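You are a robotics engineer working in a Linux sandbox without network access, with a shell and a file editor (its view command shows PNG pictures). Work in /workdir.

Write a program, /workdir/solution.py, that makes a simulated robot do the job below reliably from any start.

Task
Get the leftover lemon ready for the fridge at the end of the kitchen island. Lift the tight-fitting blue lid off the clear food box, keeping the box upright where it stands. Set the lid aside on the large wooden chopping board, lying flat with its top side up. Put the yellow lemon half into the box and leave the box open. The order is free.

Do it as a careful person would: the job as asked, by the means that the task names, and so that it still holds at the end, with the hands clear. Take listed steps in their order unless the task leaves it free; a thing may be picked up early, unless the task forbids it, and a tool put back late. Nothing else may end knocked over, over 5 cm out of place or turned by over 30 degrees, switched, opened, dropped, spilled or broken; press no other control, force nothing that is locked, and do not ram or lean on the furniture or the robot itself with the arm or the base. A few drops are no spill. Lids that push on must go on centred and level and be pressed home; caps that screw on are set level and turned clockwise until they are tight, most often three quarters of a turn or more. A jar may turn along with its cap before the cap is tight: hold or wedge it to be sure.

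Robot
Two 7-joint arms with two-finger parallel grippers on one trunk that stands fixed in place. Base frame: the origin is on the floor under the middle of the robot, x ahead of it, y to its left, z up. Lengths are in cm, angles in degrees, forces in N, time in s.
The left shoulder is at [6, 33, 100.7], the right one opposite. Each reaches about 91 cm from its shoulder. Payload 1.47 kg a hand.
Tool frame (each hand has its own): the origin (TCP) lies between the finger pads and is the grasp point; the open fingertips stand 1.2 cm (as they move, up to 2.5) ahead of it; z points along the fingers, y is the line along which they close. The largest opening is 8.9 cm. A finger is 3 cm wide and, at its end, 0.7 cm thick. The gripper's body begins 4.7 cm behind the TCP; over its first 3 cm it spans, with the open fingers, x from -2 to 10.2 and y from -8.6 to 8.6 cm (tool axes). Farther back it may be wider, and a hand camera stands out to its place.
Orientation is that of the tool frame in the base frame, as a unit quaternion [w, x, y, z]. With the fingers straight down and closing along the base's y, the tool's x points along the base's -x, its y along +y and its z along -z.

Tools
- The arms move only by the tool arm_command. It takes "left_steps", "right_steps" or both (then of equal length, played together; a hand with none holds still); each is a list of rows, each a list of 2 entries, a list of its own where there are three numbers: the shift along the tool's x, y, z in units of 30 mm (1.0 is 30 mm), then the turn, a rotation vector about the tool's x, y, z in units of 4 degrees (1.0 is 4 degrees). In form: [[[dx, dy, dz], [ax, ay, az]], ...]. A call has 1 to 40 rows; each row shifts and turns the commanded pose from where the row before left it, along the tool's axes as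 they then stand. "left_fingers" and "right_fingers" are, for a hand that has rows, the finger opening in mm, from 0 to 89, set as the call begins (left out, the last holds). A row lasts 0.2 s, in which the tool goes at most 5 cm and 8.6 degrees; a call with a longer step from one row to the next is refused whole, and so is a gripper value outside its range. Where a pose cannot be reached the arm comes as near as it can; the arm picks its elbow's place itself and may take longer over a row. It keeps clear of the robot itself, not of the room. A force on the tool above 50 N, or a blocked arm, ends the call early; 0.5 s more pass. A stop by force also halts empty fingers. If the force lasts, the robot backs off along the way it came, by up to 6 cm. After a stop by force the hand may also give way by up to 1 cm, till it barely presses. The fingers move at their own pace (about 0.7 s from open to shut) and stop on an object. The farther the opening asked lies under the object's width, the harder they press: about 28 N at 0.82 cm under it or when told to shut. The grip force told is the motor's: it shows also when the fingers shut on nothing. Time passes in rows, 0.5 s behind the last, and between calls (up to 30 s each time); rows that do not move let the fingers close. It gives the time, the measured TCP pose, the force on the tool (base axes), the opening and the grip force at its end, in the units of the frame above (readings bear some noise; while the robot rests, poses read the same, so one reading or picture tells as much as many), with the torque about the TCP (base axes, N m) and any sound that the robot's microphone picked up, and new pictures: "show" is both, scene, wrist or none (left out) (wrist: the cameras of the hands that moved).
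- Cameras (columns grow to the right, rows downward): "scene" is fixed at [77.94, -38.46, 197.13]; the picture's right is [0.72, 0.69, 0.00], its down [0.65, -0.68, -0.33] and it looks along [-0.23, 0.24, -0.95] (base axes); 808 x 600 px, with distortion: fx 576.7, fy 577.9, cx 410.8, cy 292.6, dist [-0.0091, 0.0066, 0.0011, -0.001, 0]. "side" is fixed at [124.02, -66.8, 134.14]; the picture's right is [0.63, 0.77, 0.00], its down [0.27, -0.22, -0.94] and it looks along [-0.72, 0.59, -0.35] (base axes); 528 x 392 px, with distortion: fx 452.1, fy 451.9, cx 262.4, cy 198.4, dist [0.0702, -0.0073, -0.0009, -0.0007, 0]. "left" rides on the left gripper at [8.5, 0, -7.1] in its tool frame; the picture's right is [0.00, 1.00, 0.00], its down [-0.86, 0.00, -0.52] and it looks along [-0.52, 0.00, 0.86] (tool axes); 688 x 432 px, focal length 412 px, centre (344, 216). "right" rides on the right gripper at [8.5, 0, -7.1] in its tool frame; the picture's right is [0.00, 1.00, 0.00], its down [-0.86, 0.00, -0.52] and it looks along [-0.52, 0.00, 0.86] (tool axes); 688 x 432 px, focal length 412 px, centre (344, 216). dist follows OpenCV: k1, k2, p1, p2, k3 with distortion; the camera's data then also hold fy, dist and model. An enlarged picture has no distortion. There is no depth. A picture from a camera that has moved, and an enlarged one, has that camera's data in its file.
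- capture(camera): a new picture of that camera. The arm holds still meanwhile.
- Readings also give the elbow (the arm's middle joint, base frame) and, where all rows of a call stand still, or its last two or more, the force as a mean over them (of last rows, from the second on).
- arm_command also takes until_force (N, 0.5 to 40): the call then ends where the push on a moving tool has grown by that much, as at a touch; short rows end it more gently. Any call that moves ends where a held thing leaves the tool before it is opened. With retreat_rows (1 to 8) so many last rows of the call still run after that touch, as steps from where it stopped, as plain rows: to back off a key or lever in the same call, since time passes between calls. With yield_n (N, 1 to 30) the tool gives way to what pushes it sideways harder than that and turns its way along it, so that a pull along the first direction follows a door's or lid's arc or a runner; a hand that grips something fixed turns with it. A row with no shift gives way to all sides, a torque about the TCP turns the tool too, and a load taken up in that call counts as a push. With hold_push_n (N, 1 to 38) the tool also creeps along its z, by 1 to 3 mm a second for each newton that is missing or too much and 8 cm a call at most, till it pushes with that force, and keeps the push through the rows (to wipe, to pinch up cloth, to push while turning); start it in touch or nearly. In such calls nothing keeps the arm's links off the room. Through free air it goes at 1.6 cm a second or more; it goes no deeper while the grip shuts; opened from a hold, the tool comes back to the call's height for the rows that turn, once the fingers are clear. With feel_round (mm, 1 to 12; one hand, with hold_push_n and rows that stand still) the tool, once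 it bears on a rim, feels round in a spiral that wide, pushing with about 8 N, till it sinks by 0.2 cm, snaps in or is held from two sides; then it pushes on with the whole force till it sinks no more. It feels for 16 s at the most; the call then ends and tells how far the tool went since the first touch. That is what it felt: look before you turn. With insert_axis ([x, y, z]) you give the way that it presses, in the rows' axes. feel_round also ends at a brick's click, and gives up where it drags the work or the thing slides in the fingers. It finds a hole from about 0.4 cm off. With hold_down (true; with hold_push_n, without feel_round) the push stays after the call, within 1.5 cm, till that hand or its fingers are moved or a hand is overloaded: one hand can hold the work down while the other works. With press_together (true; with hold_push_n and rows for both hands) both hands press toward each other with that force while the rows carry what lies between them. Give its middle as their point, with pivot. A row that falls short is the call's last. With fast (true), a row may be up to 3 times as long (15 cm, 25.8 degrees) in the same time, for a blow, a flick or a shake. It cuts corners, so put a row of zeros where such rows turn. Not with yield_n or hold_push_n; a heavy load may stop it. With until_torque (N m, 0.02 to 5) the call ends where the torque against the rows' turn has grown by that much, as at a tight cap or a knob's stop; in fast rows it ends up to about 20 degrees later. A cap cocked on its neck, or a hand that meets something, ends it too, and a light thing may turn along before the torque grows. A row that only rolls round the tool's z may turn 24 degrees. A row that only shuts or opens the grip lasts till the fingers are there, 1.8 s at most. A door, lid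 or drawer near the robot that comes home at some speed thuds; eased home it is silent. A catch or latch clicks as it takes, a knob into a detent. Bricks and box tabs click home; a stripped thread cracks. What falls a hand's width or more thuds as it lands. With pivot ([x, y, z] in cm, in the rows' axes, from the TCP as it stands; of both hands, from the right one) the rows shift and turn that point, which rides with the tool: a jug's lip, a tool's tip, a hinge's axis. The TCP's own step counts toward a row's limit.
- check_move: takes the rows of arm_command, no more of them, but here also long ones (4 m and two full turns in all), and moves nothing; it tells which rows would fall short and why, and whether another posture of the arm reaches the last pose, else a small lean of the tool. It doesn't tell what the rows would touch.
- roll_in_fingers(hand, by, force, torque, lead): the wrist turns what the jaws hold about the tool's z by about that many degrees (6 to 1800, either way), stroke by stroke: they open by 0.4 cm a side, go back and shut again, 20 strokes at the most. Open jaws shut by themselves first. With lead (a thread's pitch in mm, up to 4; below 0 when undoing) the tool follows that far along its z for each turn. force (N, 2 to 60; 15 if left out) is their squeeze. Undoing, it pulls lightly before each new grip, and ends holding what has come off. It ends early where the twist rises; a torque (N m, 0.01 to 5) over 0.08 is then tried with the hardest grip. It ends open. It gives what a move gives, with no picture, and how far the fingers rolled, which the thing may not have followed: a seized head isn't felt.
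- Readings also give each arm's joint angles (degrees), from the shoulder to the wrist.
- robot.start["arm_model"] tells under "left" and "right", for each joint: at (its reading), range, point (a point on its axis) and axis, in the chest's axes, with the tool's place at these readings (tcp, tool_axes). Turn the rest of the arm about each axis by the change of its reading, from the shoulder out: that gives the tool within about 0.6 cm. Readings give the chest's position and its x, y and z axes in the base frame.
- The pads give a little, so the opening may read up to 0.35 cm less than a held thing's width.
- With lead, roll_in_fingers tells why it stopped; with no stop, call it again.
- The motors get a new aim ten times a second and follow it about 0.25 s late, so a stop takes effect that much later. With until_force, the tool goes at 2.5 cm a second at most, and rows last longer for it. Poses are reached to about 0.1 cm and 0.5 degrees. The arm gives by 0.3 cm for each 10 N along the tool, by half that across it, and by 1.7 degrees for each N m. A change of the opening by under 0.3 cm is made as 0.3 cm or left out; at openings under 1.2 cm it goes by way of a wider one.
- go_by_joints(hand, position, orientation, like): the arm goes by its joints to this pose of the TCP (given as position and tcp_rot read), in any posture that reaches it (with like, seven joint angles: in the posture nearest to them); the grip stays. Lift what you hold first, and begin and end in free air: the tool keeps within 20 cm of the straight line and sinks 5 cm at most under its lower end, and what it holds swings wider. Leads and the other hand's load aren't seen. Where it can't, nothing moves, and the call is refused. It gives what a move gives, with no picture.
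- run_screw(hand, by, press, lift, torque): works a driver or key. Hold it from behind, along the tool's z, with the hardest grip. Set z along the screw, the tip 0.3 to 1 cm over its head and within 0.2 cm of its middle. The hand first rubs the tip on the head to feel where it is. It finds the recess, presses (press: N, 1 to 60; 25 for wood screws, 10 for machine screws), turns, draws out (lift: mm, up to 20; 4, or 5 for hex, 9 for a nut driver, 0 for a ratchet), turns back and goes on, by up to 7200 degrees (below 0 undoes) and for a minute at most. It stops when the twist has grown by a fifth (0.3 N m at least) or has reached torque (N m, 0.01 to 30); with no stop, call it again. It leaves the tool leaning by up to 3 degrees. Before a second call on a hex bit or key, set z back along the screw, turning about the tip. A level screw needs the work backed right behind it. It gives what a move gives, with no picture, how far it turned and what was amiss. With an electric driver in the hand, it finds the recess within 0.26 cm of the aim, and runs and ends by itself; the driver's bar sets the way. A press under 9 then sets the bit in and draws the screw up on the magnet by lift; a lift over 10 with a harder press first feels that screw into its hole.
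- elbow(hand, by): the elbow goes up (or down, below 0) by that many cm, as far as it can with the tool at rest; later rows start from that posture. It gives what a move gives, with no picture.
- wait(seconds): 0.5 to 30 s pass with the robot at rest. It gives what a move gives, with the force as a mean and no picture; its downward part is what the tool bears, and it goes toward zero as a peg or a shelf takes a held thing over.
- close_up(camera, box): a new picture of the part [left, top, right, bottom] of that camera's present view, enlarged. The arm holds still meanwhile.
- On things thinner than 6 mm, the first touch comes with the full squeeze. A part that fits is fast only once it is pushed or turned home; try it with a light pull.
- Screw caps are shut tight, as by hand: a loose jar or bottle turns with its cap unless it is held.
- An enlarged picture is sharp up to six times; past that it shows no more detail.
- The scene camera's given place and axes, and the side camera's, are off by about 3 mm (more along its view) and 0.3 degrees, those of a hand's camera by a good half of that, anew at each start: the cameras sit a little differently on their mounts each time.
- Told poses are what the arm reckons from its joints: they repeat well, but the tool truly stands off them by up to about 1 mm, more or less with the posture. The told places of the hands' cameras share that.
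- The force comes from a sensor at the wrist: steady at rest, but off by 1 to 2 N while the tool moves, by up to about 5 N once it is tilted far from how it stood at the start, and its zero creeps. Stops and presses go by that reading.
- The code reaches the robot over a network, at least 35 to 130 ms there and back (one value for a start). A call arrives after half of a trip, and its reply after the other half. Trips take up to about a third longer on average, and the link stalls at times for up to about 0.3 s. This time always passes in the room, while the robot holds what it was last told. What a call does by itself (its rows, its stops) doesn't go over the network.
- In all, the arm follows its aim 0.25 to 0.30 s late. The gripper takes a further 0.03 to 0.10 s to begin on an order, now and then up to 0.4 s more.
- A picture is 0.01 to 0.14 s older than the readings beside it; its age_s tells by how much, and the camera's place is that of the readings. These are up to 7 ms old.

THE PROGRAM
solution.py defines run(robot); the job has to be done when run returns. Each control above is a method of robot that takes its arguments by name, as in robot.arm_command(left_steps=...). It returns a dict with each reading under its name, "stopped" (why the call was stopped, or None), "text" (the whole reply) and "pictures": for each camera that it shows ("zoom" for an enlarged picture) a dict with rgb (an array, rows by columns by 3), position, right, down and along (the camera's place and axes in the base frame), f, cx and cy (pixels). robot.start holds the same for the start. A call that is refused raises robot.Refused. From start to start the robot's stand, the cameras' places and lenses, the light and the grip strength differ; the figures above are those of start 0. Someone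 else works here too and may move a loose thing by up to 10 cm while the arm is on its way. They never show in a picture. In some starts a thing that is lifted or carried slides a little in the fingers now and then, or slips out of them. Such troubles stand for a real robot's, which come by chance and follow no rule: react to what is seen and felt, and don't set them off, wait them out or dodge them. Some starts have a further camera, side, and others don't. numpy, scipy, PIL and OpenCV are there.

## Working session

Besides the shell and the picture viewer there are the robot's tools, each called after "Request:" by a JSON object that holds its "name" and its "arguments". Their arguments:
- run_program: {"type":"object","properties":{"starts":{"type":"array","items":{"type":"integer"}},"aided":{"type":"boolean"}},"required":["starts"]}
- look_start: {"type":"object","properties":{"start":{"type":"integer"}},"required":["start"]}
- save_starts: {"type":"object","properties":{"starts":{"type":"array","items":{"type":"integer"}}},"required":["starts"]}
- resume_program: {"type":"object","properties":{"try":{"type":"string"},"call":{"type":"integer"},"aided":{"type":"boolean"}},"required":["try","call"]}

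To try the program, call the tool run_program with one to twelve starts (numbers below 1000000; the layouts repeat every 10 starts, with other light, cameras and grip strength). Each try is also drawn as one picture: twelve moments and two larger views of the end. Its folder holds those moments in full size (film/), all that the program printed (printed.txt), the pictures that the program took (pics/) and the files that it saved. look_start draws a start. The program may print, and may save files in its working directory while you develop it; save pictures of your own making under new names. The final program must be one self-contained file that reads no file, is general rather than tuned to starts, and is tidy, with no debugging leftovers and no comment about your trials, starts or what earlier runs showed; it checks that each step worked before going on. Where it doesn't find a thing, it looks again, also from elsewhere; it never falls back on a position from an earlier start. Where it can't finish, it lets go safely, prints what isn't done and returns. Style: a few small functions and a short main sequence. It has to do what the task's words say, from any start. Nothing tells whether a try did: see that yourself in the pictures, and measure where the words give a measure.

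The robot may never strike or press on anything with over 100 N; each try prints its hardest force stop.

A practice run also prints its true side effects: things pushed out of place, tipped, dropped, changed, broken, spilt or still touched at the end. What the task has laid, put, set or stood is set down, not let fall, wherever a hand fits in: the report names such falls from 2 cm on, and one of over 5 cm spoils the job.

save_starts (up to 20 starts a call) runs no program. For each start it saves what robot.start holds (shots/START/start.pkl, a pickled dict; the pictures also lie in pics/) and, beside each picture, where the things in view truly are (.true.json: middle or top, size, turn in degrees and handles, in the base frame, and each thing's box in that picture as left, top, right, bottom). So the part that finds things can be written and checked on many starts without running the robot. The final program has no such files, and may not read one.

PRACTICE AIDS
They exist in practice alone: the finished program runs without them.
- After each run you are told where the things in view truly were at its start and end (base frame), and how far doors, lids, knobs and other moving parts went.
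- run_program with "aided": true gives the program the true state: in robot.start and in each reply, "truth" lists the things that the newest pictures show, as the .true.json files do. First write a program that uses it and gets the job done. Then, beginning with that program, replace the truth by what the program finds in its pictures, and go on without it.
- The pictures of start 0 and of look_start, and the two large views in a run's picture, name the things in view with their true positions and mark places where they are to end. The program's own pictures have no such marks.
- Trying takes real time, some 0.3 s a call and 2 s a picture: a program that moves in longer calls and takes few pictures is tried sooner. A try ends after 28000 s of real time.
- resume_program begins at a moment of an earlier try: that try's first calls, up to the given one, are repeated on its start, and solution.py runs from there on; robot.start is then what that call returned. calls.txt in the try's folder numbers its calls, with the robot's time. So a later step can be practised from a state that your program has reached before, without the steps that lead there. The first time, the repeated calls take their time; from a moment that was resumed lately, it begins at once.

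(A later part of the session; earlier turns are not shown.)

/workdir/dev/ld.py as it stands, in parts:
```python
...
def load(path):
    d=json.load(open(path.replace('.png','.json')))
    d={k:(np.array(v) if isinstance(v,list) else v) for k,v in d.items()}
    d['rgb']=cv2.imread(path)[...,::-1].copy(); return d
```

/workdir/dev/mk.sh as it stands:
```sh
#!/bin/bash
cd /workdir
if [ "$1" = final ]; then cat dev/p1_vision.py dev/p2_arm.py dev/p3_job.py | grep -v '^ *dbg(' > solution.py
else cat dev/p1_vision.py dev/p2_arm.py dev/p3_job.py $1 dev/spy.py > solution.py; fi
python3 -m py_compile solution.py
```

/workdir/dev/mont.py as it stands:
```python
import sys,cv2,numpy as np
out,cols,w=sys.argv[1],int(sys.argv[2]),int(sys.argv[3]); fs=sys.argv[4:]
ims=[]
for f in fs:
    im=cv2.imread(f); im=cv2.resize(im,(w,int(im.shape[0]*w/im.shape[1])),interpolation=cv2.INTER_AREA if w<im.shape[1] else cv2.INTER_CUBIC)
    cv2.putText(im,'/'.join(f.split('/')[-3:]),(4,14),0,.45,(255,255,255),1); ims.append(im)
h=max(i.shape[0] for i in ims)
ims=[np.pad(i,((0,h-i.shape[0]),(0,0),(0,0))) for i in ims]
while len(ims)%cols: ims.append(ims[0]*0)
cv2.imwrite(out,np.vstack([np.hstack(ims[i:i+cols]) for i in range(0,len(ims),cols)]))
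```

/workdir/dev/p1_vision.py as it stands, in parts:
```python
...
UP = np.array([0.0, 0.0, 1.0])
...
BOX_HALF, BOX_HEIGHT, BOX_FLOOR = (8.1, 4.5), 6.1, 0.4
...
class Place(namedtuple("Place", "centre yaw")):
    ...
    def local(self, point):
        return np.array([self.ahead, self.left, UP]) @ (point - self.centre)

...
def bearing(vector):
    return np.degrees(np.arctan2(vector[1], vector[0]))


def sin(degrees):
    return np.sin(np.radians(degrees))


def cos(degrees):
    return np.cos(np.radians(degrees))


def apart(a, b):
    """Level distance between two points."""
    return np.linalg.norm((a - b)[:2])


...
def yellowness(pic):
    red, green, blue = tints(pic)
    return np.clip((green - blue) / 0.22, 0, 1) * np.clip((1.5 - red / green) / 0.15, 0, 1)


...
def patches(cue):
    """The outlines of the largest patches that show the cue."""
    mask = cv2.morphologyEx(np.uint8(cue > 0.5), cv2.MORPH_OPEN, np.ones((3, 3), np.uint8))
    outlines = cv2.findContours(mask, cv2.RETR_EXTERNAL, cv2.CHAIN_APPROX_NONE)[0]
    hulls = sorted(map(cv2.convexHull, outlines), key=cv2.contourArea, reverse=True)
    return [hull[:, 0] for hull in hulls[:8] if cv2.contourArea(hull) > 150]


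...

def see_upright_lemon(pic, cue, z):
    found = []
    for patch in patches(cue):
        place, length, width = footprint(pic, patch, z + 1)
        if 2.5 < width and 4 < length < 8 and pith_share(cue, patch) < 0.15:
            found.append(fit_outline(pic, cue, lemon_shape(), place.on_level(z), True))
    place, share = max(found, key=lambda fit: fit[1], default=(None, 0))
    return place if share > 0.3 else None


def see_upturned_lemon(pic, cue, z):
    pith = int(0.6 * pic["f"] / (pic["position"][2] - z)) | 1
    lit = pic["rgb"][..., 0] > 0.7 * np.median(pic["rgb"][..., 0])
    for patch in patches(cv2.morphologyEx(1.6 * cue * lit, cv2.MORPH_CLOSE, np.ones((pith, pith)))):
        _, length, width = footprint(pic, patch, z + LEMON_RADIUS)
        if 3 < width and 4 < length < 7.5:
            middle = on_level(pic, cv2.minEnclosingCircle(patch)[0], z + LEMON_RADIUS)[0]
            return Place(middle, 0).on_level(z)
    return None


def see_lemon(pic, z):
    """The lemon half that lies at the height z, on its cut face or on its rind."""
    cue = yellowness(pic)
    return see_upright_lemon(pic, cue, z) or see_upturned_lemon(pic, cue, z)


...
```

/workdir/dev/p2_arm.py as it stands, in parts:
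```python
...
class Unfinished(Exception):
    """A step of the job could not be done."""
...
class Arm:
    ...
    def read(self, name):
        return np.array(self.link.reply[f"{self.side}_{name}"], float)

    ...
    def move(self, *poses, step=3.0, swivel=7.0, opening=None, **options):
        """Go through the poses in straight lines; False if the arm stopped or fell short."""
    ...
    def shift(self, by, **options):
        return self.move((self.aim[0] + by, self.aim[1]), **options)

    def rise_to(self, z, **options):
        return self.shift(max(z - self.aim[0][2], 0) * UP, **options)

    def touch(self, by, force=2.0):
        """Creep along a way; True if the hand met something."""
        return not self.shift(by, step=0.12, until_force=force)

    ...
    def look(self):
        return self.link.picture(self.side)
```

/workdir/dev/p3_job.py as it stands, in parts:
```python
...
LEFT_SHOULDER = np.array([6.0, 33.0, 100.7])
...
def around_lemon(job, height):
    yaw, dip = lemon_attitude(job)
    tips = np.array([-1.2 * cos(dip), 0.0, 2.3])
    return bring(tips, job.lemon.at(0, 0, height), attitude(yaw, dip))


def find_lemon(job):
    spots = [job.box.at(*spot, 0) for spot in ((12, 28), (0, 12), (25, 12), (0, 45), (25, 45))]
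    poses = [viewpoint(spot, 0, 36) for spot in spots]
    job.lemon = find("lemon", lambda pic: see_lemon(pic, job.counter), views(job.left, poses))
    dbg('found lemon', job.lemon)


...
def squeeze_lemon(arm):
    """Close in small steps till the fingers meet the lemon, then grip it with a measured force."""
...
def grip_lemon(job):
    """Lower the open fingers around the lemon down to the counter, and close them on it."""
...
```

```bash
cd /workdir && cat dev/p3_job.py
```

```text
# ----------------------------------------------------------------------------- the box

HOLD_POSTURE = [40, 0, 5, 130, -90, 50, 110]        # elbow and wrist up, clear of the counter
PINCH_POSTURE = [14, 20, 0, 110, 80, 70, -35]
HOLD_DIP, PINCH_DIP, SCOOP_DIP = 22, 10, 50
PINCH_SPOT = -1.5                                   # along the lid, toward the holding hand


class Job:
    """The two arms, and where the things were last seen."""

    def __init__(self, robot):
        self.link = Link(robot)
        self.left, self.right = Arm(self.link, "left"), Arm(self.link, "right")
        self.box = self.lid = self.board = self.lemon = None

    @property
    def counter(self):
        return self.box.centre[2]

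    @property
    def popped(self):
        return "pop" in self.link.sounds

    @property
    def box_covered(self):
        return not self.lid or self.box.beyond(BOX_HALF, self.lid.centre) < 0


def views(arm, poses):
    """Pictures to search: the scene, the hand's view from each pose, and the scene again."""
    yield arm.link.picture("scene")
    for pose in poses:
        arm.move(pose, opening=WIDE_OPEN)
        yield arm.look()
    yield arm.link.picture("scene")


def find(name, see, pictures):
    for pic in pictures:
        place = see(pic)
        if place:
            return place
    raise Unfinished(f"the {name} is nowhere to be seen")


def box_under(lid):
    return lid and Place(lid.at(0, 0, -SKIRT_HEIGHT), lid.yaw)


def find_closed_box(job):
    level = job.counter if job.box else job.left.pose[0][2] - 28
    poses = [viewpoint(np.array([60, y, level]), 0, 36) for y in (25, 5)]
    job.box = box_under(find("closed box", see_lid, views(job.left, poses)))


def survey(job):
    """Find the box and the board, and bring both hands near the box."""
    find_closed_box(job)
    poses = [viewpoint(job.box.at(0, side, 0), 0, 48) for side in (-25, -45)]
    job.board = find("board", lambda pic: see_board(pic, job.box), views(job.right, poses))
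    job.right.swing(beside(job.box, 12, 18), PINCH_POSTURE)
    job.left.swing(viewpoint(job.box.at(0, 0, BOX_HEIGHT), job.box.yaw, 27), HOLD_POSTURE)


def aim_at_box(job, skirt_z=None):
    """Look at the closed box from above till it is seen twice in the same place."""
    for _ in range(6):
        job.left.move(viewpoint(job.box.at(0, 0, BOX_HEIGHT), job.box.yaw, 27), opening=WIDE_OPEN)
        before, seen = job.box, box_under(see_lid(job.left.look(), skirt_z))
        dbg('box', seen)
        if not seen:
            find_closed_box(job)
            continue
        job.box = seen
        if apart(seen.centre, before.centre) < 1.5:
            return
    raise Unfinished("the box can't be made out from close by")


def feel_counter(job):
    """Take the counter's height from a touch in front of the box."""
    aim_at_box(job)
    arm, box = job.left, job.box
    arm.move(bring(OPEN_TIP_CORNER, box.at(-11.5, 0, 8), attitude(box.yaw, 40)))
    if arm.shift(-7 * UP, until_force=4) and arm.touch(-2 * UP):
        job.box = box.on_level(arm.where(OPEN_TIP_CORNER)[2])
    job.board = job.board.on_level(job.counter + BOARD_HEIGHT)
    dbg('counter', job.counter)
    arm.rise_to(job.counter + 11)


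def hold_box(job):
    """Grip the box below its lid with the left hand."""
    arm = job.left
    for _ in range(4):
        aim_at_box(job, job.counter + SKIRT_HEIGHT)
        box, turn = job.box, attitude(job.box.yaw, HOLD_DIP)
        arm.move((box.at(-12.5, 0, 10), turn), step=2)
        way = [(box.at(ahead, 0, up), turn) for ahead, up in ((-12, 3.2), (-10.5, 2.5), (-5.7, 2.5))]
        if arm.move(*way, until_force=5):
            arm.tare()
            arm.grip(0)
            if abs(arm.read("finger_gap") - BOX_WAIST) < 0.35:
                job.box = Place(box.at(0, box.local(arm.pose[0])[1], 0), box.yaw)
                return
        release_box(job)
    raise Unfinished("the box can't be gripped")


def release_box(job):
    arm = job.left
    arm.move(arm.pose, step=0.3)
    arm.grip(WIDE_OPEN)
    arm.shift(-7 * job.box.ahead + 0.2 * UP, step=1.5)
    arm.rise_to(job.counter + 15)


# ----------------------------------------------------------------------------- the lid

def beside(place, distance, height, dip=PINCH_DIP):
    """The right hand on edge, its lower fingertip that far from the right side of a lid there."""
    tip = place.at(PINCH_SPOT, -LID_HALF[1] - distance, height)
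    return bring(LOWER_TIP, tip, attitude(place.yaw + 90, dip, on_edge=True))


def pinch_lid(job, depth):
    """Pinch the edge of the lid on the box, that deep under its skirt where the rim is near."""
    arm, lid = job.right, (job.lid or job.box).on_level(job.counter)
    slack = 0.6 if job.popped else 0                # a loose lid may lie on top of the rim
    arm.move(beside(lid, 4, 12), opening=2.7 + 2.5 * slack)
    arm.move(beside(lid, 4, 6.5), beside(lid, 1.5, SKIRT_HEIGHT - 0.1 + slack), step=2)
    arm.tare()
    overhang = np.clip(-job.box.local(lid.centre)[1], 0, 1.1)
    free = arm.shift((2 + overhang) * lid.left, until_force=3)
    if overhang < 0.5:
        if free:
            arm.touch(1.6 * lid.left)
        dbg('wall', job.box.local(arm.where(LOWER_TIP)), arm.where(LOWER_TIP))
        arm.shift((depth - SKIRT_OVERHANG - slack / 3) * lid.left, step=0.15)
    arm.grip(0)
    dbg('pinch', arm.where(LOWER_TIP))


def pull_lid(job):
    """Draw the lid up and press the box down, a little at a time; True once the lid is clear."""
    holder, puller = job.left, job.right
    for _ in range(30):
        pull = -puller.upward_force
        lifted = puller.where(LOWER_TIP)[2] - job.counter - SKIRT_HEIGHT
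        loose = job.popped or lifted > 1
        if not puller.holding or pull > (6 if loose else 38):
            break
        if lifted > 2.4:
            return True
        if not loose and holder.upward_force < pull + 2:
            holder.shift(-0.2 * UP)
        else:
            puller.shift((1.7 if lifted > 1.1 else 0.5 if loose else 0.15) * UP, step=0.6)
    return False


def take_lid_off(job):
    """Lift the lid off the held box; pinch less deep if the rim comes along, deeper if it slips."""
    arm, depth = job.right, 0.4
    for _ in range(5):
        pinch_lid(job, depth)
        seat = arm.pose
        if pull_lid(job) or (job.popped and not arm.holding):
            return
        depth += -0.1 if arm.holding else 0.07
        if arm.holding:
            arm.move(seat, step=0.2)
            arm.grip(2.7)
        arm.shift(-4 * job.box.left, step=1)
    raise Unfinished("the lid doesn't come off")


def lay_lid_down(job, carry_dip, lay_dip, *via):
    """Carry the lid low to the board, lower it till its far side stands there, and let go."""
    arm, middle = job.right, Place(job.board.centre, job.box.yaw)
    if arm.holding and arm.move(*via, beside(middle, -0.8, 5, carry_dip), step=2.5, swivel=3):
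        arm.move(beside(middle, -0.8, 4.2, lay_dip), step=0.6, swivel=3)
    if arm.holding:
        arm.touch((middle.centre[2] + 1 - arm.where(LOWER_TIP)[2]) * UP, force=1.2)
    if arm.holding:
        arm.grip(arm.read("finger_gap") + 0.7)
    arm.shift(-3 * middle.left + 0.3 * UP, step=0.4)
    arm.rise_to(job.counter + 16)


def find_lid(job):
    """Look for the lid along its way, then from right above; True if it lies flat."""
    arm = job.right

    def above(point):
        return viewpoint(np.r_[point[:2], job.counter + 3], job.box.yaw + 55, 38, dip=50)

    def roughly(pic):
        return see_tilted_lid(pic, job.counter + 4)

    way = np.linspace(job.board.centre, job.box.centre, 3)
    job.lid = find("lid", roughly, views(arm, map(above, way)))
    arm.move(above(job.lid.centre), opening=WIDE_OPEN)
    pic = arm.look()
    level = see_lid(pic)
    flat = level and level.centre[2] > job.counter - 0.3
    job.lid = level if flat else roughly(pic) or job.lid
    job.board = see_board(pic, job.box) or job.board
    dbg('lid', job.lid, flat)
    return flat


def drag_lid(job, to):
    """Slide the loose lid to a point under two fingertips; topple it if it stands on its edge."""
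    arm, lid = job.right, job.lid.on_level(job.counter)
    arm.move(bring(OPEN_TIP_CORNER, lid.at(0, 0, 13), attitude(lid.yaw + 90, 75)))
    if not arm.shift(-11.5 * UP, step=0.25, until_force=2):
        if arm.where(OPEN_TIP_CORNER)[2] > job.counter + 8.5:
            to = lid.at(0, 4, 0)
        arm.shift((to - lid.centre) * [1, 1, 0], step=0.2, hold_push_n=5)
    arm.rise_to(job.counter + 16, step=1.5)


def scoop_lid(job):
    """Slide a fingertip under the skirt of the lid on the counter, pinch it and lift it."""
    arm, lid = job.right, job.lid.on_level(job.counter)
    arm.move(beside(lid, 0, 12, SCOOP_DIP), beside(lid, 0, 6, SCOOP_DIP), opening=4.2)
    if arm.shift(-3.5 * UP, until_force=3):
        arm.touch(-2 * UP)
    arm.shift(0.12 * UP)
    arm.shift(2.6 * lid.left, step=0.25, until_force=4)
    for opening, rise in ((3.2, 0), (2.6, 0.4), (0, 1)):
        arm.shift(rise * UP, step=0.15, opening=opening)
    arm.move(beside(lid, -0.5, BOARD_HEIGHT + 5, SCOOP_DIP - 8), step=0.6)


def move_lid(job):
    """Get the lid from the box onto the board, from wherever it may slip to on the way."""
    survey(job)
    feel_counter(job)
    hold_box(job)
    flat, off_board = True, np.inf
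    for _ in range(9):
        if job.box_covered:
            take_lid_off(job)
            lay_lid_down(job, PINCH_DIP + 4, PINCH_DIP + 15, beside(job.box, 10, 8.2),
                         beside(job.box, 16, BOARD_HEIGHT + 5, PINCH_DIP + 4))
        elif flat and off_board > LID_HALF[1] + 4.5:
            scoop_lid(job)
            lay_lid_down(job, SCOOP_DIP - 8, SCOOP_DIP - 8)
        else:
            drag_lid(job, job.board.centre if off_board < -0.5 else job.box.at(0, -12, 0))
        flat = find_lid(job)
        off_board = job.board.beyond(BOARD_HALF, job.lid.centre)
        if flat and off_board < -LID_HALF[0]:
            return release_box(job)
    raise Unfinished("the lid keeps slipping away")


# --------------------------------------------------------------------------- the lemon

LEMON_GRIP = 12                                     # holds it well and doesn't crush it
LEMON_STIFFNESS = 21                                # N for each cm that the fingers squeeze
LEFT_SHOULDER = np.array([6.0, 33.0, 100.7])


def lemon_attitude(job):
    """Heading and dip for the left hand: leaning out for reach, and square to a nearby box."""
    along, across = np.abs(job.box.local(job.lemon.centre)[:2]) - BOX_HALF
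    if max(along, across) < 8:
        return job.box.yaw - (0 if along > max(across, 0) else 90), 90
    lean = 2 * (apart(job.lemon.centre, LEFT_SHOULDER) - 64)
    return bearing(job.lemon.centre - LEFT_SHOULDER), 90 - np.clip(lean, 0, 42)


def around_lemon(job, height):
    yaw, dip = lemon_attitude(job)
    tips = np.array([-1.2 * cos(dip), 0.0, 2.3])
    return bring(tips, job.lemon.at(0, 0, height), attitude(yaw, dip))


def find_lemon(job):
    spots = [job.box.at(*spot, 0) for spot in ((12, 28), (0, 12), (25, 12), (0, 45), (25, 45))]
    poses = [viewpoint(spot, 0, 36) for spot in spots]
    job.lemon = find("lemon", lambda pic: see_lemon(pic, job.counter), views(job.left, poses))
    dbg('found lemon', job.lemon)


def lemon_stays(job, tolerance):
    """Look at the lemon from the hand; True if it still lies where it was thought to."""
    seen = see_lemon(job.left.look(), job.counter)
    dbg('lemon', seen)
    stays = seen and apart(seen.centre, job.lemon.centre) < tolerance
    job.lemon = seen or job.lemon
    if not seen:
        job.left.rise_to(job.counter + 12)
        find_lemon(job)
    return stays


def squeeze_lemon(arm):
    """Close in small steps till the fingers meet the lemon, then grip it with a measured force."""
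    for opening in np.arange(5.9, 2.2, -0.31):
        arm.grip(opening)
        force = arm.read("grip_force")
        if force > 3:
            arm.grip(opening + 0.31)
            arm.grip(opening - (LEMON_GRIP - force) / LEMON_STIFFNESS)
            dbg('squeeze', arm.read("grip_force"), arm.read("finger_gap") - arm.opening)
            return


def grip_lemon(job):
    """Lower the open fingers around the lemon down to the counter, and close them on it."""
    arm = job.left
    for _ in range(8):
        arm.rise_to(job.counter + 10, opening=7.2)
        arm.move(around_lemon(job, 10), around_lemon(job, 7.5))
        if not lemon_stays(job, 1.0):
            continue
        if arm.move(around_lemon(job, 6.5), around_lemon(job, 0.8), until_force=3) and lemon_stays(job, 0.6):
            arm.move(around_lemon(job, 0.8), step=0.2)
            arm.touch(-2 * UP)
            arm.shift(0.45 * UP, step=0.2)
            return squeeze_lemon(arm)


def look_into_box(job):
    """Look at the open box from above, follow it if it has moved, and give the picture."""
    job.left.rise_to(job.counter + 12, step=1.5)
    for _ in range(2):
        job.left.move(viewpoint(job.box.at(0, 6, BOX_HEIGHT), job.box.yaw - 90, 26, dip=60), step=2)
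        pic = job.left.look()
        seen = see_open_box(pic, job.box)
        if seen and apart(seen.centre, job.box.centre) < 0.8:
            break
        job.box = seen or job.box
    return pic


def lower_into_box(job):
    """Carry the gripped lemon over the rim and down to the floor; else back to where it lay."""
    arm = job.left
    (grip_point, grip_turn), grip_view = arm.pose, arm.look()
    dip = max(lemon_attitude(job)[1], 78)
    sag = LEMON_RADIUS * sin(dip - lemon_attitude(job)[1])
    depth = BOX_HEIGHT + 1 - BOX_FLOOR
    lifted = grip_point + (BOX_HEIGHT + 1.5 + sag) * UP, grip_turn
    arm.move(lifted, step=1.5)
    for _ in range(3):
        lemon = see_lemon({**grip_view, "rgb": arm.look()["rgb"]}, job.counter) or job.lemon
        held = grip_turn.inv().apply(lemon.centre - grip_point)
        dbg('held', held, lemon is job.lemon)
        hover = bring(held, job.box.at(0, 0, BOX_HEIGHT + 1 + sag), attitude(job.box.yaw - 90, dip))
        if arm.holding and arm.move(hover, step=2):
            if arm.shift((0.9 - depth) * UP, step=0.4, until_force=2):
                arm.touch(-1.8 * UP, force=1.5)
        dbg('short', depth - hover[0][2] + arm.pose[0][2])
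        if not arm.holding or hover[0][2] - arm.pose[0][2] > depth - 1.2:
            return
        look_into_box(job)
    arm.move(lifted, step=2)
    arm.touch(grip_point - lifted[0])


def lemon_in_box(job):
    lemon = see_lemon(look_into_box(job), job.counter + BOX_FLOOR)
    dbg('in box', lemon)
    return lemon and job.box.beyond(BOX_HALF, lemon.centre) < -1.5


def move_lemon(job):
    """Get the lemon into the open box, from wherever it may move or slip to."""
    if job.box_covered:
        raise Unfinished("the box is not open")
    look_into_box(job)
    for _ in range(8):
        find_lemon(job)
        grip_lemon(job)
        if job.left.holding:
            lower_into_box(job)
        job.left.grip(job.left.read("finger_gap") + 1.2)
        if lemon_in_box(job):
            return
    raise Unfinished("the lemon won't go into the box")


# ----------------------------------------------------------------------------- the job

def clear_hands(job):
    """Set down whatever a hand still holds, let go of it and draw back."""
    for arm in (job.right, job.left):
        if arm.holding:
            arm.move(arm.pose)
            arm.touch(-20 * UP)
            arm.grip(arm.read("finger_gap") + 1.1)
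            arm.shift(arm.aim[1].apply([0, 0, -7]), step=1)
        arm.rise_to(job.counter + 15)


def attempt(job, part, shortfall):
    try:
        part(job)
        return True
    except (Unfinished, job.link.robot.Refused) as trouble:
        print(f"Not done: {shortfall} ({trouble}).")
        if job.box:
            clear_hands(job)
        return False


def run(robot):
    job = Job(robot)
    lid_done = attempt(job, move_lid, "the lid is not flat on the board")
    lemon_done = attempt(job, move_lemon, "the lemon is not in the box")
    if lid_done and lemon_done:
        print("Done: the lid lies on the board and the lemon is in the open box.")
```

```bash
cd /workdir && python3 - <<'EOF'
import re
p='dev/p1_vision.py'; s=open(p).read()
s=s.replace('''def see_upright_lemon(pic, cue, z):
    found = []
''','''def see_upright_lemon(pic, z):
    cue, found = yellowness(pic), []
''')
s=s.replace('''def see_upturned_lemon(pic, cue, z):
    pith = int(0.6 * pic["f"] / (pic["position"][2] - z)) | 1
    lit = pic["rgb"][..., 0] > 0.7 * np.median(pic["rgb"][..., 0])
    for patch in patches(cv2.morphologyEx(1.6 * cue * lit, cv2.MORPH_CLOSE, np.ones((pith, pith)))):
''','''def see_upturned_lemon(pic, z):
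    pith = int(0.6 * pic["f"] / (pic["position"][2] - z)) | 1
    cue = 1.6 * yellowness(pic) * (pic["rgb"][..., 0] > 0.5 * np.median(pic["rgb"][..., 0]))
    for patch in patches(cv2.morphologyEx(cue, cv2.MORPH_CLOSE, np.ones((pith, pith)))):
''')
s=s.replace('''    cue = yellowness(pic)
    return see_upright_lemon(pic, cue, z) or see_upturned_lemon(pic, cue, z)
''','''    return see_upright_lemon(pic, z) or see_upturned_lemon(pic, z)
''')
open(p,'w').write(s)

p='dev/p3_job.py'; s=open(p).read()
s=s.replace('''    along, across = np.abs(job.box.local(job.lemon.centre)[:2]) - BOX_HALF
    if max(along, across) < 8:
        return job.box.yaw - (0 if along > max(across, 0) else 90), 90
    lean = 2 * (apart(job.lemon.centre, LEFT_SHOULDER) - 64)
    return bearing(job.lemon.centre - LEFT_SHOULDER), 90 - np.clip(lean, 0, 42)
''','''    along, across = np.abs(job.box.local(job.lemon.centre)[:2]) - BOX_HALF
    dip = 90 - np.clip(2 * (apart(job.lemon.centre, LEFT_SHOULDER) - 64), 0, 42)
    if max(along, across) < 8:
        return job.box.yaw - (0 if along > max(across, 0) else 90), dip
    return bearing(job.lemon.centre - LEFT_SHOULDER), dip
''')
a=s.index('def lemon_stays'); b=s.index('def squeeze_lemon')
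s=s[:a]+'''def aim_at_lemon(job):
    """Hover over the lemon till it is seen twice in the same place; True if it is upright."""
    arm = job.left
    for _ in range(6):
        arm.rise_to(job.counter + 10, opening=7.2)
        arm.move(around_lemon(job, 10), around_lemon(job, 7.5))
        pic = arm.look()
        before, seen = job.lemon, see_lemon(pic, job.counter)
        dbg('lemon', seen)
        if not seen:
            arm.rise_to(job.counter + 12)
            find_lemon(job)
            continue
        job.lemon = seen
        if apart(seen.centre, before.centre) < 1:
            return see_upright_lemon(pic, job.counter) is not None
    raise Unfinished("the lemon can't be made out from close by")


'''+s[b:]
a=s.index('def grip_lemon'); b=s.index('def look_into_box')
s=s[:a]+'''def grip_lemon(job):
    """Lower the open fingers around the lemon down to the counter, and close them on it."""
    arm = job.left
    for _ in range(4):
        upright = aim_at_lemon(job)
        if not arm.move(around_lemon(job, 6.5), around_lemon(job, 0.8), until_force=3):
            continue
        seen = see_upright_lemon(arm.look(), job.counter) if upright else job.lemon
        dbg('close', seen, upright)
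        if seen and apart(seen.centre, job.lemon.centre) < 0.6:
            job.lemon = seen
            arm.move(around_lemon(job, 0.8), step=0.2)
            arm.touch(-2 * UP)
            arm.shift(0.45 * UP, step=0.2)
            return squeeze_lemon(arm)


'''+s[b:]
open(p,'w').write(s)
EOF
cat dev/x3.py; cat dev/spy.py; cat dev/rep.py; grep -n "see_up\|yellowness" dev/t_*.py; dev/mk.sh dev/x3.py
```

```text
_low = lower_into_box; _n=[0]
def lower_into_box(job):
    """test: open the fingers over the rim"""
    _n[0]+=1
    if _n[0]>1: return _low(job)
    u,v=DROPS[min(DROPS,key=lambda k:apart(np.array(k),job.box.centre[:2]))]
    arm=job.left; arm.shift(8*UP)
    arm.move(bring(np.array([0,0,2.3]),job.box.at(u,v,7.4),attitude(job.box.yaw-90,80)))
    arm.grip(7); arm.grip(7); dbg('DROP',u,v)
DROPS={(56.8,-0.9):(2,4.8),(56.9,10.4):(2,5.5),(57.7,6.3):(2,3.8),(58.3,12.7):(2,6.3),(61,10.9):(1,3),(59.9,12.2):(2,4.3),(57.6,3.1):(8.8,1),(52.6,2.4):(0,-5.3),(61.8,8.4):(3,5),(56.3,5.6):(1,2.3)}

class Spy:
    """Development only: logs every call."""
    def __init__(s, robot):
        s.r = robot; s.start = robot.start; s.Refused = robot.Refused; s.n = 0; s.seen = {}
        s.f = open('log.txt', 'w'); s.note('start', {}, robot.start)
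    def note(s, name, kw, L):
        hs = [h for h in ('left', 'right') if h+'_steps' in kw or kw.get('hand') == h]
        t = f"#{s.n} t{L.get('t', -1):.1f} {name.replace('arm_command','cmd')} " + ' '.join(f'{k}={v}' for k, v in kw.items() if not k.endswith('_steps') and k not in ('position','orientation','like','hand','box'))
        if name == 'check_move': t += L['text']; hs = []
        for h in hs: t += f" | {h[0].upper()} {L[h+'_position']} F{L[h+'_force']} M{L[h+'_moment']} g{L[h+'_finger_gap']}/{L[h+'_grip_force']}"
        if hs == ['right'] and L['left_grip_force'] > 15: t += f" (L z{L['left_position'][2]} F{L['left_force'][2]})"
        if name == 'go_by_joints': t += f" J{[round(a) for a in L[hs[0]+'_joint angles']]}"
        if L.get('stopped'): t += ' STOP ' + str(L['stopped']).replace('the force on the tool changed by as much as was asked','touch').replace('; the commanded pose is now the measured one','').replace('stopped in ','')
        if 'out of reach' in L.get('text',''): t += ' REACH'
        if L.get('heard'): t += ' HEARD ' + str(L['heard'])
        for a in L.get('truth') or []:
            k = (a['centre'], a.get('yaw'), a.get('tilt'))
            if s.seen.get(a['name']) != k: s.seen[a['name']] = k; t += f"\n        {a['name']} {k}"
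        s.f.write(t.replace(', ',' ')+'\n'); s.f.flush()
    def __getattr__(s, name):
        def call(**kw):
            s.n += 1
            try: L = getattr(s.r, name)(**kw)
            except s.Refused as e:
                s.f.write(f'#{s.n} {name} REFUSED {e}\n'); s.f.flush(); raise
            s.note(name, kw, L); return L
        return call
_run = run
def run(robot):
    import builtins; np.set_printoptions(precision=2, suppress=True, legacy="1.25")
    spy = Spy(robot); p = builtins.print
    def both(*a, **k):
        p(*a, **k); p('>>', *a, file=spy.f, flush=True)
    _run.__globals__['print'] = both
    _run.__globals__['dbg'] = lambda *a: p('..', *a, file=spy.f, flush=True)
    _run(spy)
import sys,re,glob,numpy as np
num=lambda s:[float(x) for x in re.findall(r'-?\d+\.?\d*(?:e-?\d+)?',s)]
for d in sorted(glob.glob(f'runs/{sys.argv[1]}_*')):
    o=d[14:]+':'; tp=0
    for l in open(d+'/log.txt'):
        if l.startswith('#') and 't-1' not in l: t=num(l)[1]; n=int(num(l)[0])
        if 'HEARD' in l: o+=f" {l.split('HEARD')[1].strip()}"; tp=t if 'pop' in l else tp
        if 'left the tool' in l and 'fingers' not in l: o+=f" LOST#{n}{l.split('|')[1][1]}+{t-tp:.1f}s"
        elif 'STOP' in l and 'left the tool' not in l and not re.search(r'touch;',l): o+=f" #{n}"+l.split('STOP')[1][:70].strip()
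        if 'REFUSED' in l or 'REACH' in l: o+=' '+l[:25].strip()+'!'
        if l.startswith('.. wall'): o+=f' w{num(l)[1]:.2f}'
        if l.startswith('.. lid'): o+=' lid'+l.split()[-1][0]
        if l.startswith('.. open box'): o+=f' b{num(l)[-1]:.2f}'
        if l.startswith('.. lemon'): o+=' l' if 'Place' in l else ' NONE'
        if l.startswith('.. squeeze'): o+=' sq%.0f/%.2f'%tuple(num(l)); tp=t
        if l.startswith('.. held') and 'True' in l: o+=' heldX'
        if l.startswith('.. short'): o+=' s%.2f'%num(l)[0]
        if l.startswith('>>'): o+=' '+l[3:].strip()[:4 if 'Done' in l else 90]
    print(o[:260])
dev/t_box.py:13:        if p['along'][1]<-.4 and abs(px[0]-344)<40 and p['position'][2]>b[2]+20 and V.yellowness(p)[330,344]<.5: data.append((f,p,box))
```

```bash
cd /workdir && cat dev/ld.py; ls runs/025_start20 runs/025_start20/pics | head -30; grep -n "DROP" -A14 runs/025_start20/log.txt | cut -c1-170 | head -40
```

```text
import json,cv2,numpy as np
def load(path):
    d=json.load(open(path.replace('.png','.json')))
    d={k:(np.array(v) if isinstance(v,list) else v) for k,v in d.items()}
    d['rgb']=cv2.imread(path)[...,::-1].copy(); return d
runs/025_start20:
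calls.txt
film
film.png
log.txt
pics
printed.txt
solution.py

runs/025_start20/pics:
000_left.json
000_left.png
000_right.json
000_right.png
000_scene.json
000_scene.png
000_side.json
000_side.png
001_scene.json
001_scene.png
002_scene.json
002_scene.png
007_left.json
007_left.png
015_left.json
015_left.png
047_scene.json
047_scene.png
049_right.json
049_right.png
111:.. DROP 2 4.8
112-#69 t104.4 cmd left_fingers=82.0 | L [59.1 4.32 101.01] F[-0.3 0.1 0.0] M[0.0 -0.04 -0.01] g8.2/0.0
113-#70 t105.4 cmd  | L [59.1 4.26 103.37] F[0.0 0.3 0.0] M[-0.03 -0.02 -0.01] g8.2/0.0
114-#71 t107.2 cmd  | L [57.38 8.45 113.12] F[-0.3 -0.4 -0.3] M[0.04 -0.04 0.01] g8.2/0.1
115-#72 t-1.0 capture camera=left
116-.. open box Place(centre=array([56.9 , -0.88, 97.39]), yaw=-2.948950674721468) 0.77788615
117-.. in box Place(centre=array([61.78, 10.36, 91.69]), yaw=0)
118-#73 t-1.0 capture camera=scene
119-.. found lemon Place(centre=array([61.44, 10.34, 91.29]), yaw=0)
120-#74 t108.8 cmd left_fingers=72.0 | L [57.36 8.44 113.14] F[-0.4 0.0 0.1] M[0.02 -0.03 0.0] g7.2/0.0
121-#75 t110.6 cmd  | L [61.43 10.34 101.18] F[-0.6 0.4 0.7] M[-0.08 -0.06 -0.01] g7.2/0.0
122-#76 t-1.0 capture camera=left
123-.. lemon Place(centre=array([61.68,  9.87, 91.29]), yaw=0)
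124-#77 t114.0 cmd until_force=3 | L [61.7 9.85 94.37] F[-0.2 -0.3 0.9] M[0.05 -0.05 0.0] g7.2/0.0
125-#78 t-1.0 capture camera=left
```

```bash
cd /workdir && cat > dev/t_flip.py <<'EOF'
import sys,re,glob,numpy as np
sys.path.insert(0,'dev')
from ld import load
src=open('dev/p1_vision.py').read()
mods={}
for k in ('0.0','0.5','0.7'):
    g={'dbg':lambda *a:None}; exec(src.replace('> 0.5 * np.median',f'> {k} * np.median'),g); mods[k]=g
np.set_printoptions(precision=2,suppress=True)
for st in (20,21,23,25,26,28):
    d=f'runs/025_start{st}'; L=open(d+'/log.txt').read()
    z=float(re.search(r'\.\. counter (\S+)',L).group(1))
    n0=int(re.search(r'DROP.*\n#(\d+)',L).group(1)); c=0
    for f in sorted(glob.glob(d+'/pics/*.png')):
        n=int(f.split('/')[-1][:3])
        if n<n0 or 'side' in f: continue
        p=load(f); h=p['position'][2]-z
        if h<13: continue
        c+=1
        if c>4: break
        r=[m['see_upturned_lemon'](p,z) for m in mods.values()]
        u=mods['0.5']['see_upright_lemon'](p,z)
        print(st,f.split('/')[-1][:-4],round(h),*[None if a is None else a.centre[:2] for a in r],'UP' if u else '')
EOF
python3 dev/t_flip.py
```

```text
20 088_left 32 [61.84 10.43] [61.84 10.43] [61.84 10.43] 
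20 089_scene 110 [61.44 10.34] [61.44 10.34] [61.44 10.34] 
20 092_left 17 [61.74  9.85] [61.68  9.85] [61.68  9.87] 
20 098_left 17 [61.8   9.82] [61.68  9.8 ] [61.66  9.8 ] 
21 088_left 32 [55.95 20.05] [55.95 20.05] [55.95 20.05] UP
21 089_scene 109 [55.98 20.93] [55.94 21.03] [56.01 21.06] UP
21 092_left 17 [55.67 19.52] [56.13 19.72] [56.11 19.73] 
21 095_left 17 [55.89 19.43] [56.14 19.57] [56.14 19.57] 
23 088_left 32 [59.23 22.04] [59.23 22.04] [59.23 22.04] 
23 089_scene 113 [59.33 22.55] [59.33 22.55] [59.33 22.55] UP
23 092_left 17 [59.28 21.49] [59.33 21.77] [59.33 21.77] 
23 095_left 17 [59.26 21.45] [59.3  21.74] [59.3  21.74] 
25 086_left 32 [59.77 20.41] [59.77 20.41] [59.77 20.41] 
25 087_scene 112 [91.24 31.56] [91.24 31.56] [91.24 31.56] UP
25 090_left 17 [59.87 20.17] [59.87 20.17] [59.87 20.17] 
25 095_scene 112 [91.24 31.56] [91.24 31.56] [91.24 31.56] UP
26 087_left 32 [69.35  2.32] [69.35  2.32] [69.35  2.32] 
26 088_scene 110 None None None 
26 090_left 34 None None None 
26 092_left 34 [69.48  2.68] [69.48  2.68] [69.48  2.68] 
28 091_left 19 [77.26 36.55] [77.26 36.55] [77.29 36.55] UP
28 113_left 32 [64.26 17.6 ] [64.26 17.6 ] [64.26 17.6 ] 
28 114_scene 115 [64.53 17.61] [64.53 17.61] [64.53 17.61] 
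28 117_left 17 [64.36 17.49] [64.27 17.58] [64.27 17.58] 
```

```bash
cd /workdir && python3 dev/mont.py /tmp/m.png 2 700 runs/025_start25/pics/087_scene.png runs/025_start26/pics/088_scene.png
```

```text
(no output)
```

View /tmp/m.png

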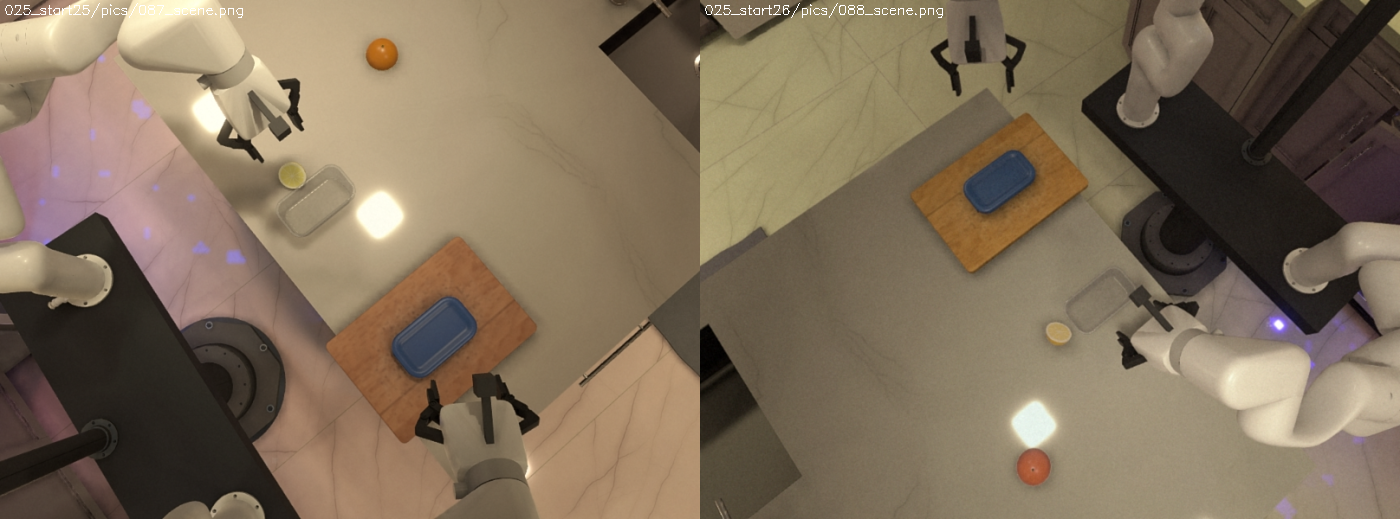

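```bash
cd /workdir && ls shots/5 shots/5/pics && python3 -c "
import json;print(json.load(open('shots/5/pics/000_scene.true.json')))" | cut -c1-900; cat > dev/t_hue.py <<'EOF'
import sys,json,glob,numpy as np
sys.path.insert(0,'dev')
from ld import load
g={'dbg':lambda *a:None}; exec(open('dev/p1_vision.py').read(),g)
res={}
for d in sorted(glob.glob('shots/*')):
    f=d+'/pics/000_scene.png'; p=load(f); T=g['tints'](p); tr=json.load(open(f[:-4]+'.true.json'))
    tr=tr['things'] if isinstance(tr,dict) else tr
    for a in tr:
        b=a.get('box') or a.get('bbox')
        if not b: continue
        l,t,r,bo=b; w,h=r-l,bo-t
        s=T[:,int(t+.3*h):int(bo-.3*h)+1,int(l+.3*w):int(r-.3*w)+1].reshape(3,-1)
        if not s.size: continue
        R,G,B=np.median(s,1); res.setdefault(a['name'],[]).append((R/G,G-B,(R-G)/max(G-B,.01)))
np.set_printoptions(precision=2,suppress=True)
for k,v in res.items(): v=np.array(v); print(k,len(v),v.min(0),np.median(v,0),v.max(0))
EOF
python3 dev/t_hue.py
```

```text
shots/5:
pics
start.pkl

shots/5/pics:
000_left.json
000_left.png
000_left.true.json
000_right.json
000_right.png
000_right.true.json
000_scene.json
000_scene.png
000_scene.true.json
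000_side.json
000_side.png
000_side.true.json
{'time_s': 0.0, 'things': [{'name': 'food box', 'centre': [59.9, 12.2, 93.6], 'size': [16.2, 9.0, 6.1], 'yaw': -176.0, 'tilt': 0, 'foot_top_z': [90.6, 96.7]}, {'name': 'lid', 'centre': [59.9, 12.2, 96.6], 'size': [17.0, 9.8, 1.7], 'yaw': -176.0, 'tilt': 0, 'foot_top_z': [95.7, 97.4], 'box': [267, 171, 366, 293]}, {'name': 'wooden board', 'centre': [63.7, -23.6, 91.7], 'size': [36.0, 25.0, 2.2], 'yaw': -176.0, 'tilt': 0, 'foot_top_z': [90.6, 92.8], 'box': [421, 190, 668, 479]}, {'name': 'lemon half', 'centre': [72.7, 41.3, 92.1], 'size': [5.8, 5.5, 2.9], 'yaw': 94.0, 'tilt': 0, 'foot_top_z': [90.6, 93.5], 'box': [182, 63, 219, 100]}]}
food box 5 [ 0.76 -0.16 -7.27] [ 0.93 -0.06 -2.16] [ 0.96 -0.03 -1.28]
lid 40 [ 0.71 -0.2  -8.9 ] [ 0.82 -0.14 -5.42] [ 0.95 -0.07 -1.63]
wooden board 40 [1.1  0.03 0.33] [1.22 0.09 0.85] [1.37 0.18 2.29]
lemon half 40 [ 1.    0.18 -0.  ] [1.11 0.32 0.14] [1.27 0.45 0.35]
```

```bash
cd /workdir && cat > dev/t_hue2.py <<'EOF'
import sys,json,glob,re,cv2,numpy as np
sys.path.insert(0,'dev')
from ld import load
g={'dbg':lambda *a:None}; exec(open('dev/p1_vision.py').read(),g)
def stats(T,patch):
    m=cv2.erode(cv2.fillConvexPoly(np.zeros(T.shape[1:],np.uint8),patch,1),np.ones((3,3)))>0
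    R,G,B=np.median(T[:,m],1); return R/G,G-B,(R-G)/max(G-B,.01)
o=[]
for k in range(40):
    f=f'shots/{k}/pics/000_scene.png'; p=load(f); T=g['tints'](p); tr={a['name']:a for a in json.load(open(f[:-4]+'.true.json'))['things']}
    z=tr['lemon half']['foot_top_z'][0]
    for patch in g['patches'](np.clip((T[1]-T[2])/.16,0,1)):
        pl,l,w=g['footprint'](p,patch,z+2.75)
        if 3<w and l<9 and g['apart'](pl.centre,np.array(tr['lemon half']['centre']))>4:
            o.append('%d(%.0f,%.0f)%.1fx%.1f rg%.2f gb%.2f h%.2f'%(k,*pl.centre[:2],l,w,*stats(T,patch)))
print('\n'.join(o))
print('flipped')
for st,c in {20:(61.7,10),21:(56.1,19.7),23:(59.3,21.8),25:(59.9,20.2),26:(69.4,2.5),28:(64.3,17.6)}.items():
    d=f'runs/025_start{st}'; L=open(d+'/log.txt').read()
    z=float(re.search(r'\.\. counter (\S+)',L).group(1)); n0=int(re.search(r'DROP.*\n#(\d+)',L).group(1))+(16 if st!=28 else 20); k=0; s=str(st)
    for f in sorted(glob.glob(d+'/pics/*.png')):
        if int(f.split('/')[-1][:3])<n0 or 'side' in f: continue
        p=load(f); T=g['tints'](p); k+=1
        if k>3: break
        ring=np.array([[c[0]+1.8*np.cos(a),c[1]+1.8*np.sin(a),z+2.5] for a in np.arange(0,6.28,.4)])
        s+=' | %s rg%.2f gb%.2f h%.2f'%(f.split('_')[-1][:-4],*stats(T,g['project'](p,ring).astype(np.int32)))
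    print(s)
EOF
python3 dev/t_hue2.py
```

```text
0(91,14)6.9x6.2 rg1.87 gb0.12 h2.08
1(89,30)7.5x6.6 rg1.94 gb0.15 h1.84
2(88,25)7.4x6.8 rg2.01 gb0.26 h1.22
3(89,33)6.7x6.7 rg1.72 gb0.12 h1.81
4(92,31)6.9x6.3 rg1.79 gb0.14 h1.73
5(89,31)7.2x4.8 rg1.73 gb0.33 h0.80
6(90,18)7.0x7.0 rg1.64 gb0.24 h0.91
7(87,18)7.1x7.0 rg1.76 gb0.27 h0.94
8(94,25)7.9x7.1 rg1.68 gb0.33 h0.74
9(87,24)7.2x6.8 rg1.68 gb0.29 h0.83
10(90,15)6.9x6.2 rg1.89 gb0.12 h2.13
12(90,25)7.4x7.0 rg1.57 gb0.31 h0.67
15(91,32)6.8x6.3 rg2.01 gb0.15 h1.91
16(91,20)7.2x7.2 rg1.85 gb0.31 h0.93
18(95,26)7.4x7.2 rg1.58 gb0.34 h0.63
19(89,24)6.8x6.6 rg2.04 gb0.15 h1.96
20(90,15)7.3x6.2 rg2.11 gb0.13 h2.30
21(89,31)7.6x7.2 rg1.67 gb0.32 h0.74
22(88,24)7.6x6.8 rg1.66 gb0.28 h0.82
23(89,33)7.2x7.0 rg1.62 gb0.25 h0.84
25(91,32)7.2x7.2 rg1.44 gb0.22 h0.70
25(63,-34)6.8x3.0 rg1.31 gb0.08 h1.25
27(86,17)6.9x6.5 rg1.81 gb0.14 h1.76
28(94,26)6.9x6.6 rg1.78 gb0.13 h1.82
30(91,15)6.6x6.6 rg1.67 gb0.17 h1.28
31(88,29)7.2x6.4 rg1.65 gb0.16 h1.27
32(90,25)6.8x6.8 rg2.02 gb0.16 h1.81
33(89,33)7.0x6.6 rg1.71 gb0.18 h1.24
34(92,32)6.8x6.6 rg1.94 gb0.16 h1.70
35(73,-32)4.4x3.2 rg1.28 gb0.08 h1.12
36(90,20)7.1x6.6 rg1.69 gb0.18 h1.25
37(87,19)6.9x6.0 rg1.50 gb0.17 h0.96
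38(94,26)6.7x5.2 rg1.54 gb0.19 h0.96
39(85,23)6.9x3.3 rg1.48 gb0.29 h0.61
flipped
20 | left rg1.08 gb0.10 h0.31 | scene rg1.09 gb0.10 h0.32 | left rg1.12 gb0.11 h0.39
21 | left rg1.05 gb0.16 h0.13 | scene rg1.03 gb0.17 h0.07 | left rg1.05 gb0.17 h0.12
23 | left rg1.01 gb0.14 h0.04 | scene rg1.02 gb0.14 h0.05 | left rg1.05 gb0.17 h0.11
25 | left rg1.02 gb0.11 h0.06 | scene rg0.97 gb0.14 h-0.09 | left rg1.04 gb0.13 h0.13
26 | left rg1.06 gb0.09 h0.22 | scene rg1.08 gb0.05 h0.50 | left rg1.07 gb0.09 h0.29
28 | left rg1.10 gb0.10 h0.38 | scene rg1.10 gb0.08 h0.41 | left rg1.14 gb0.11 h0.47
```

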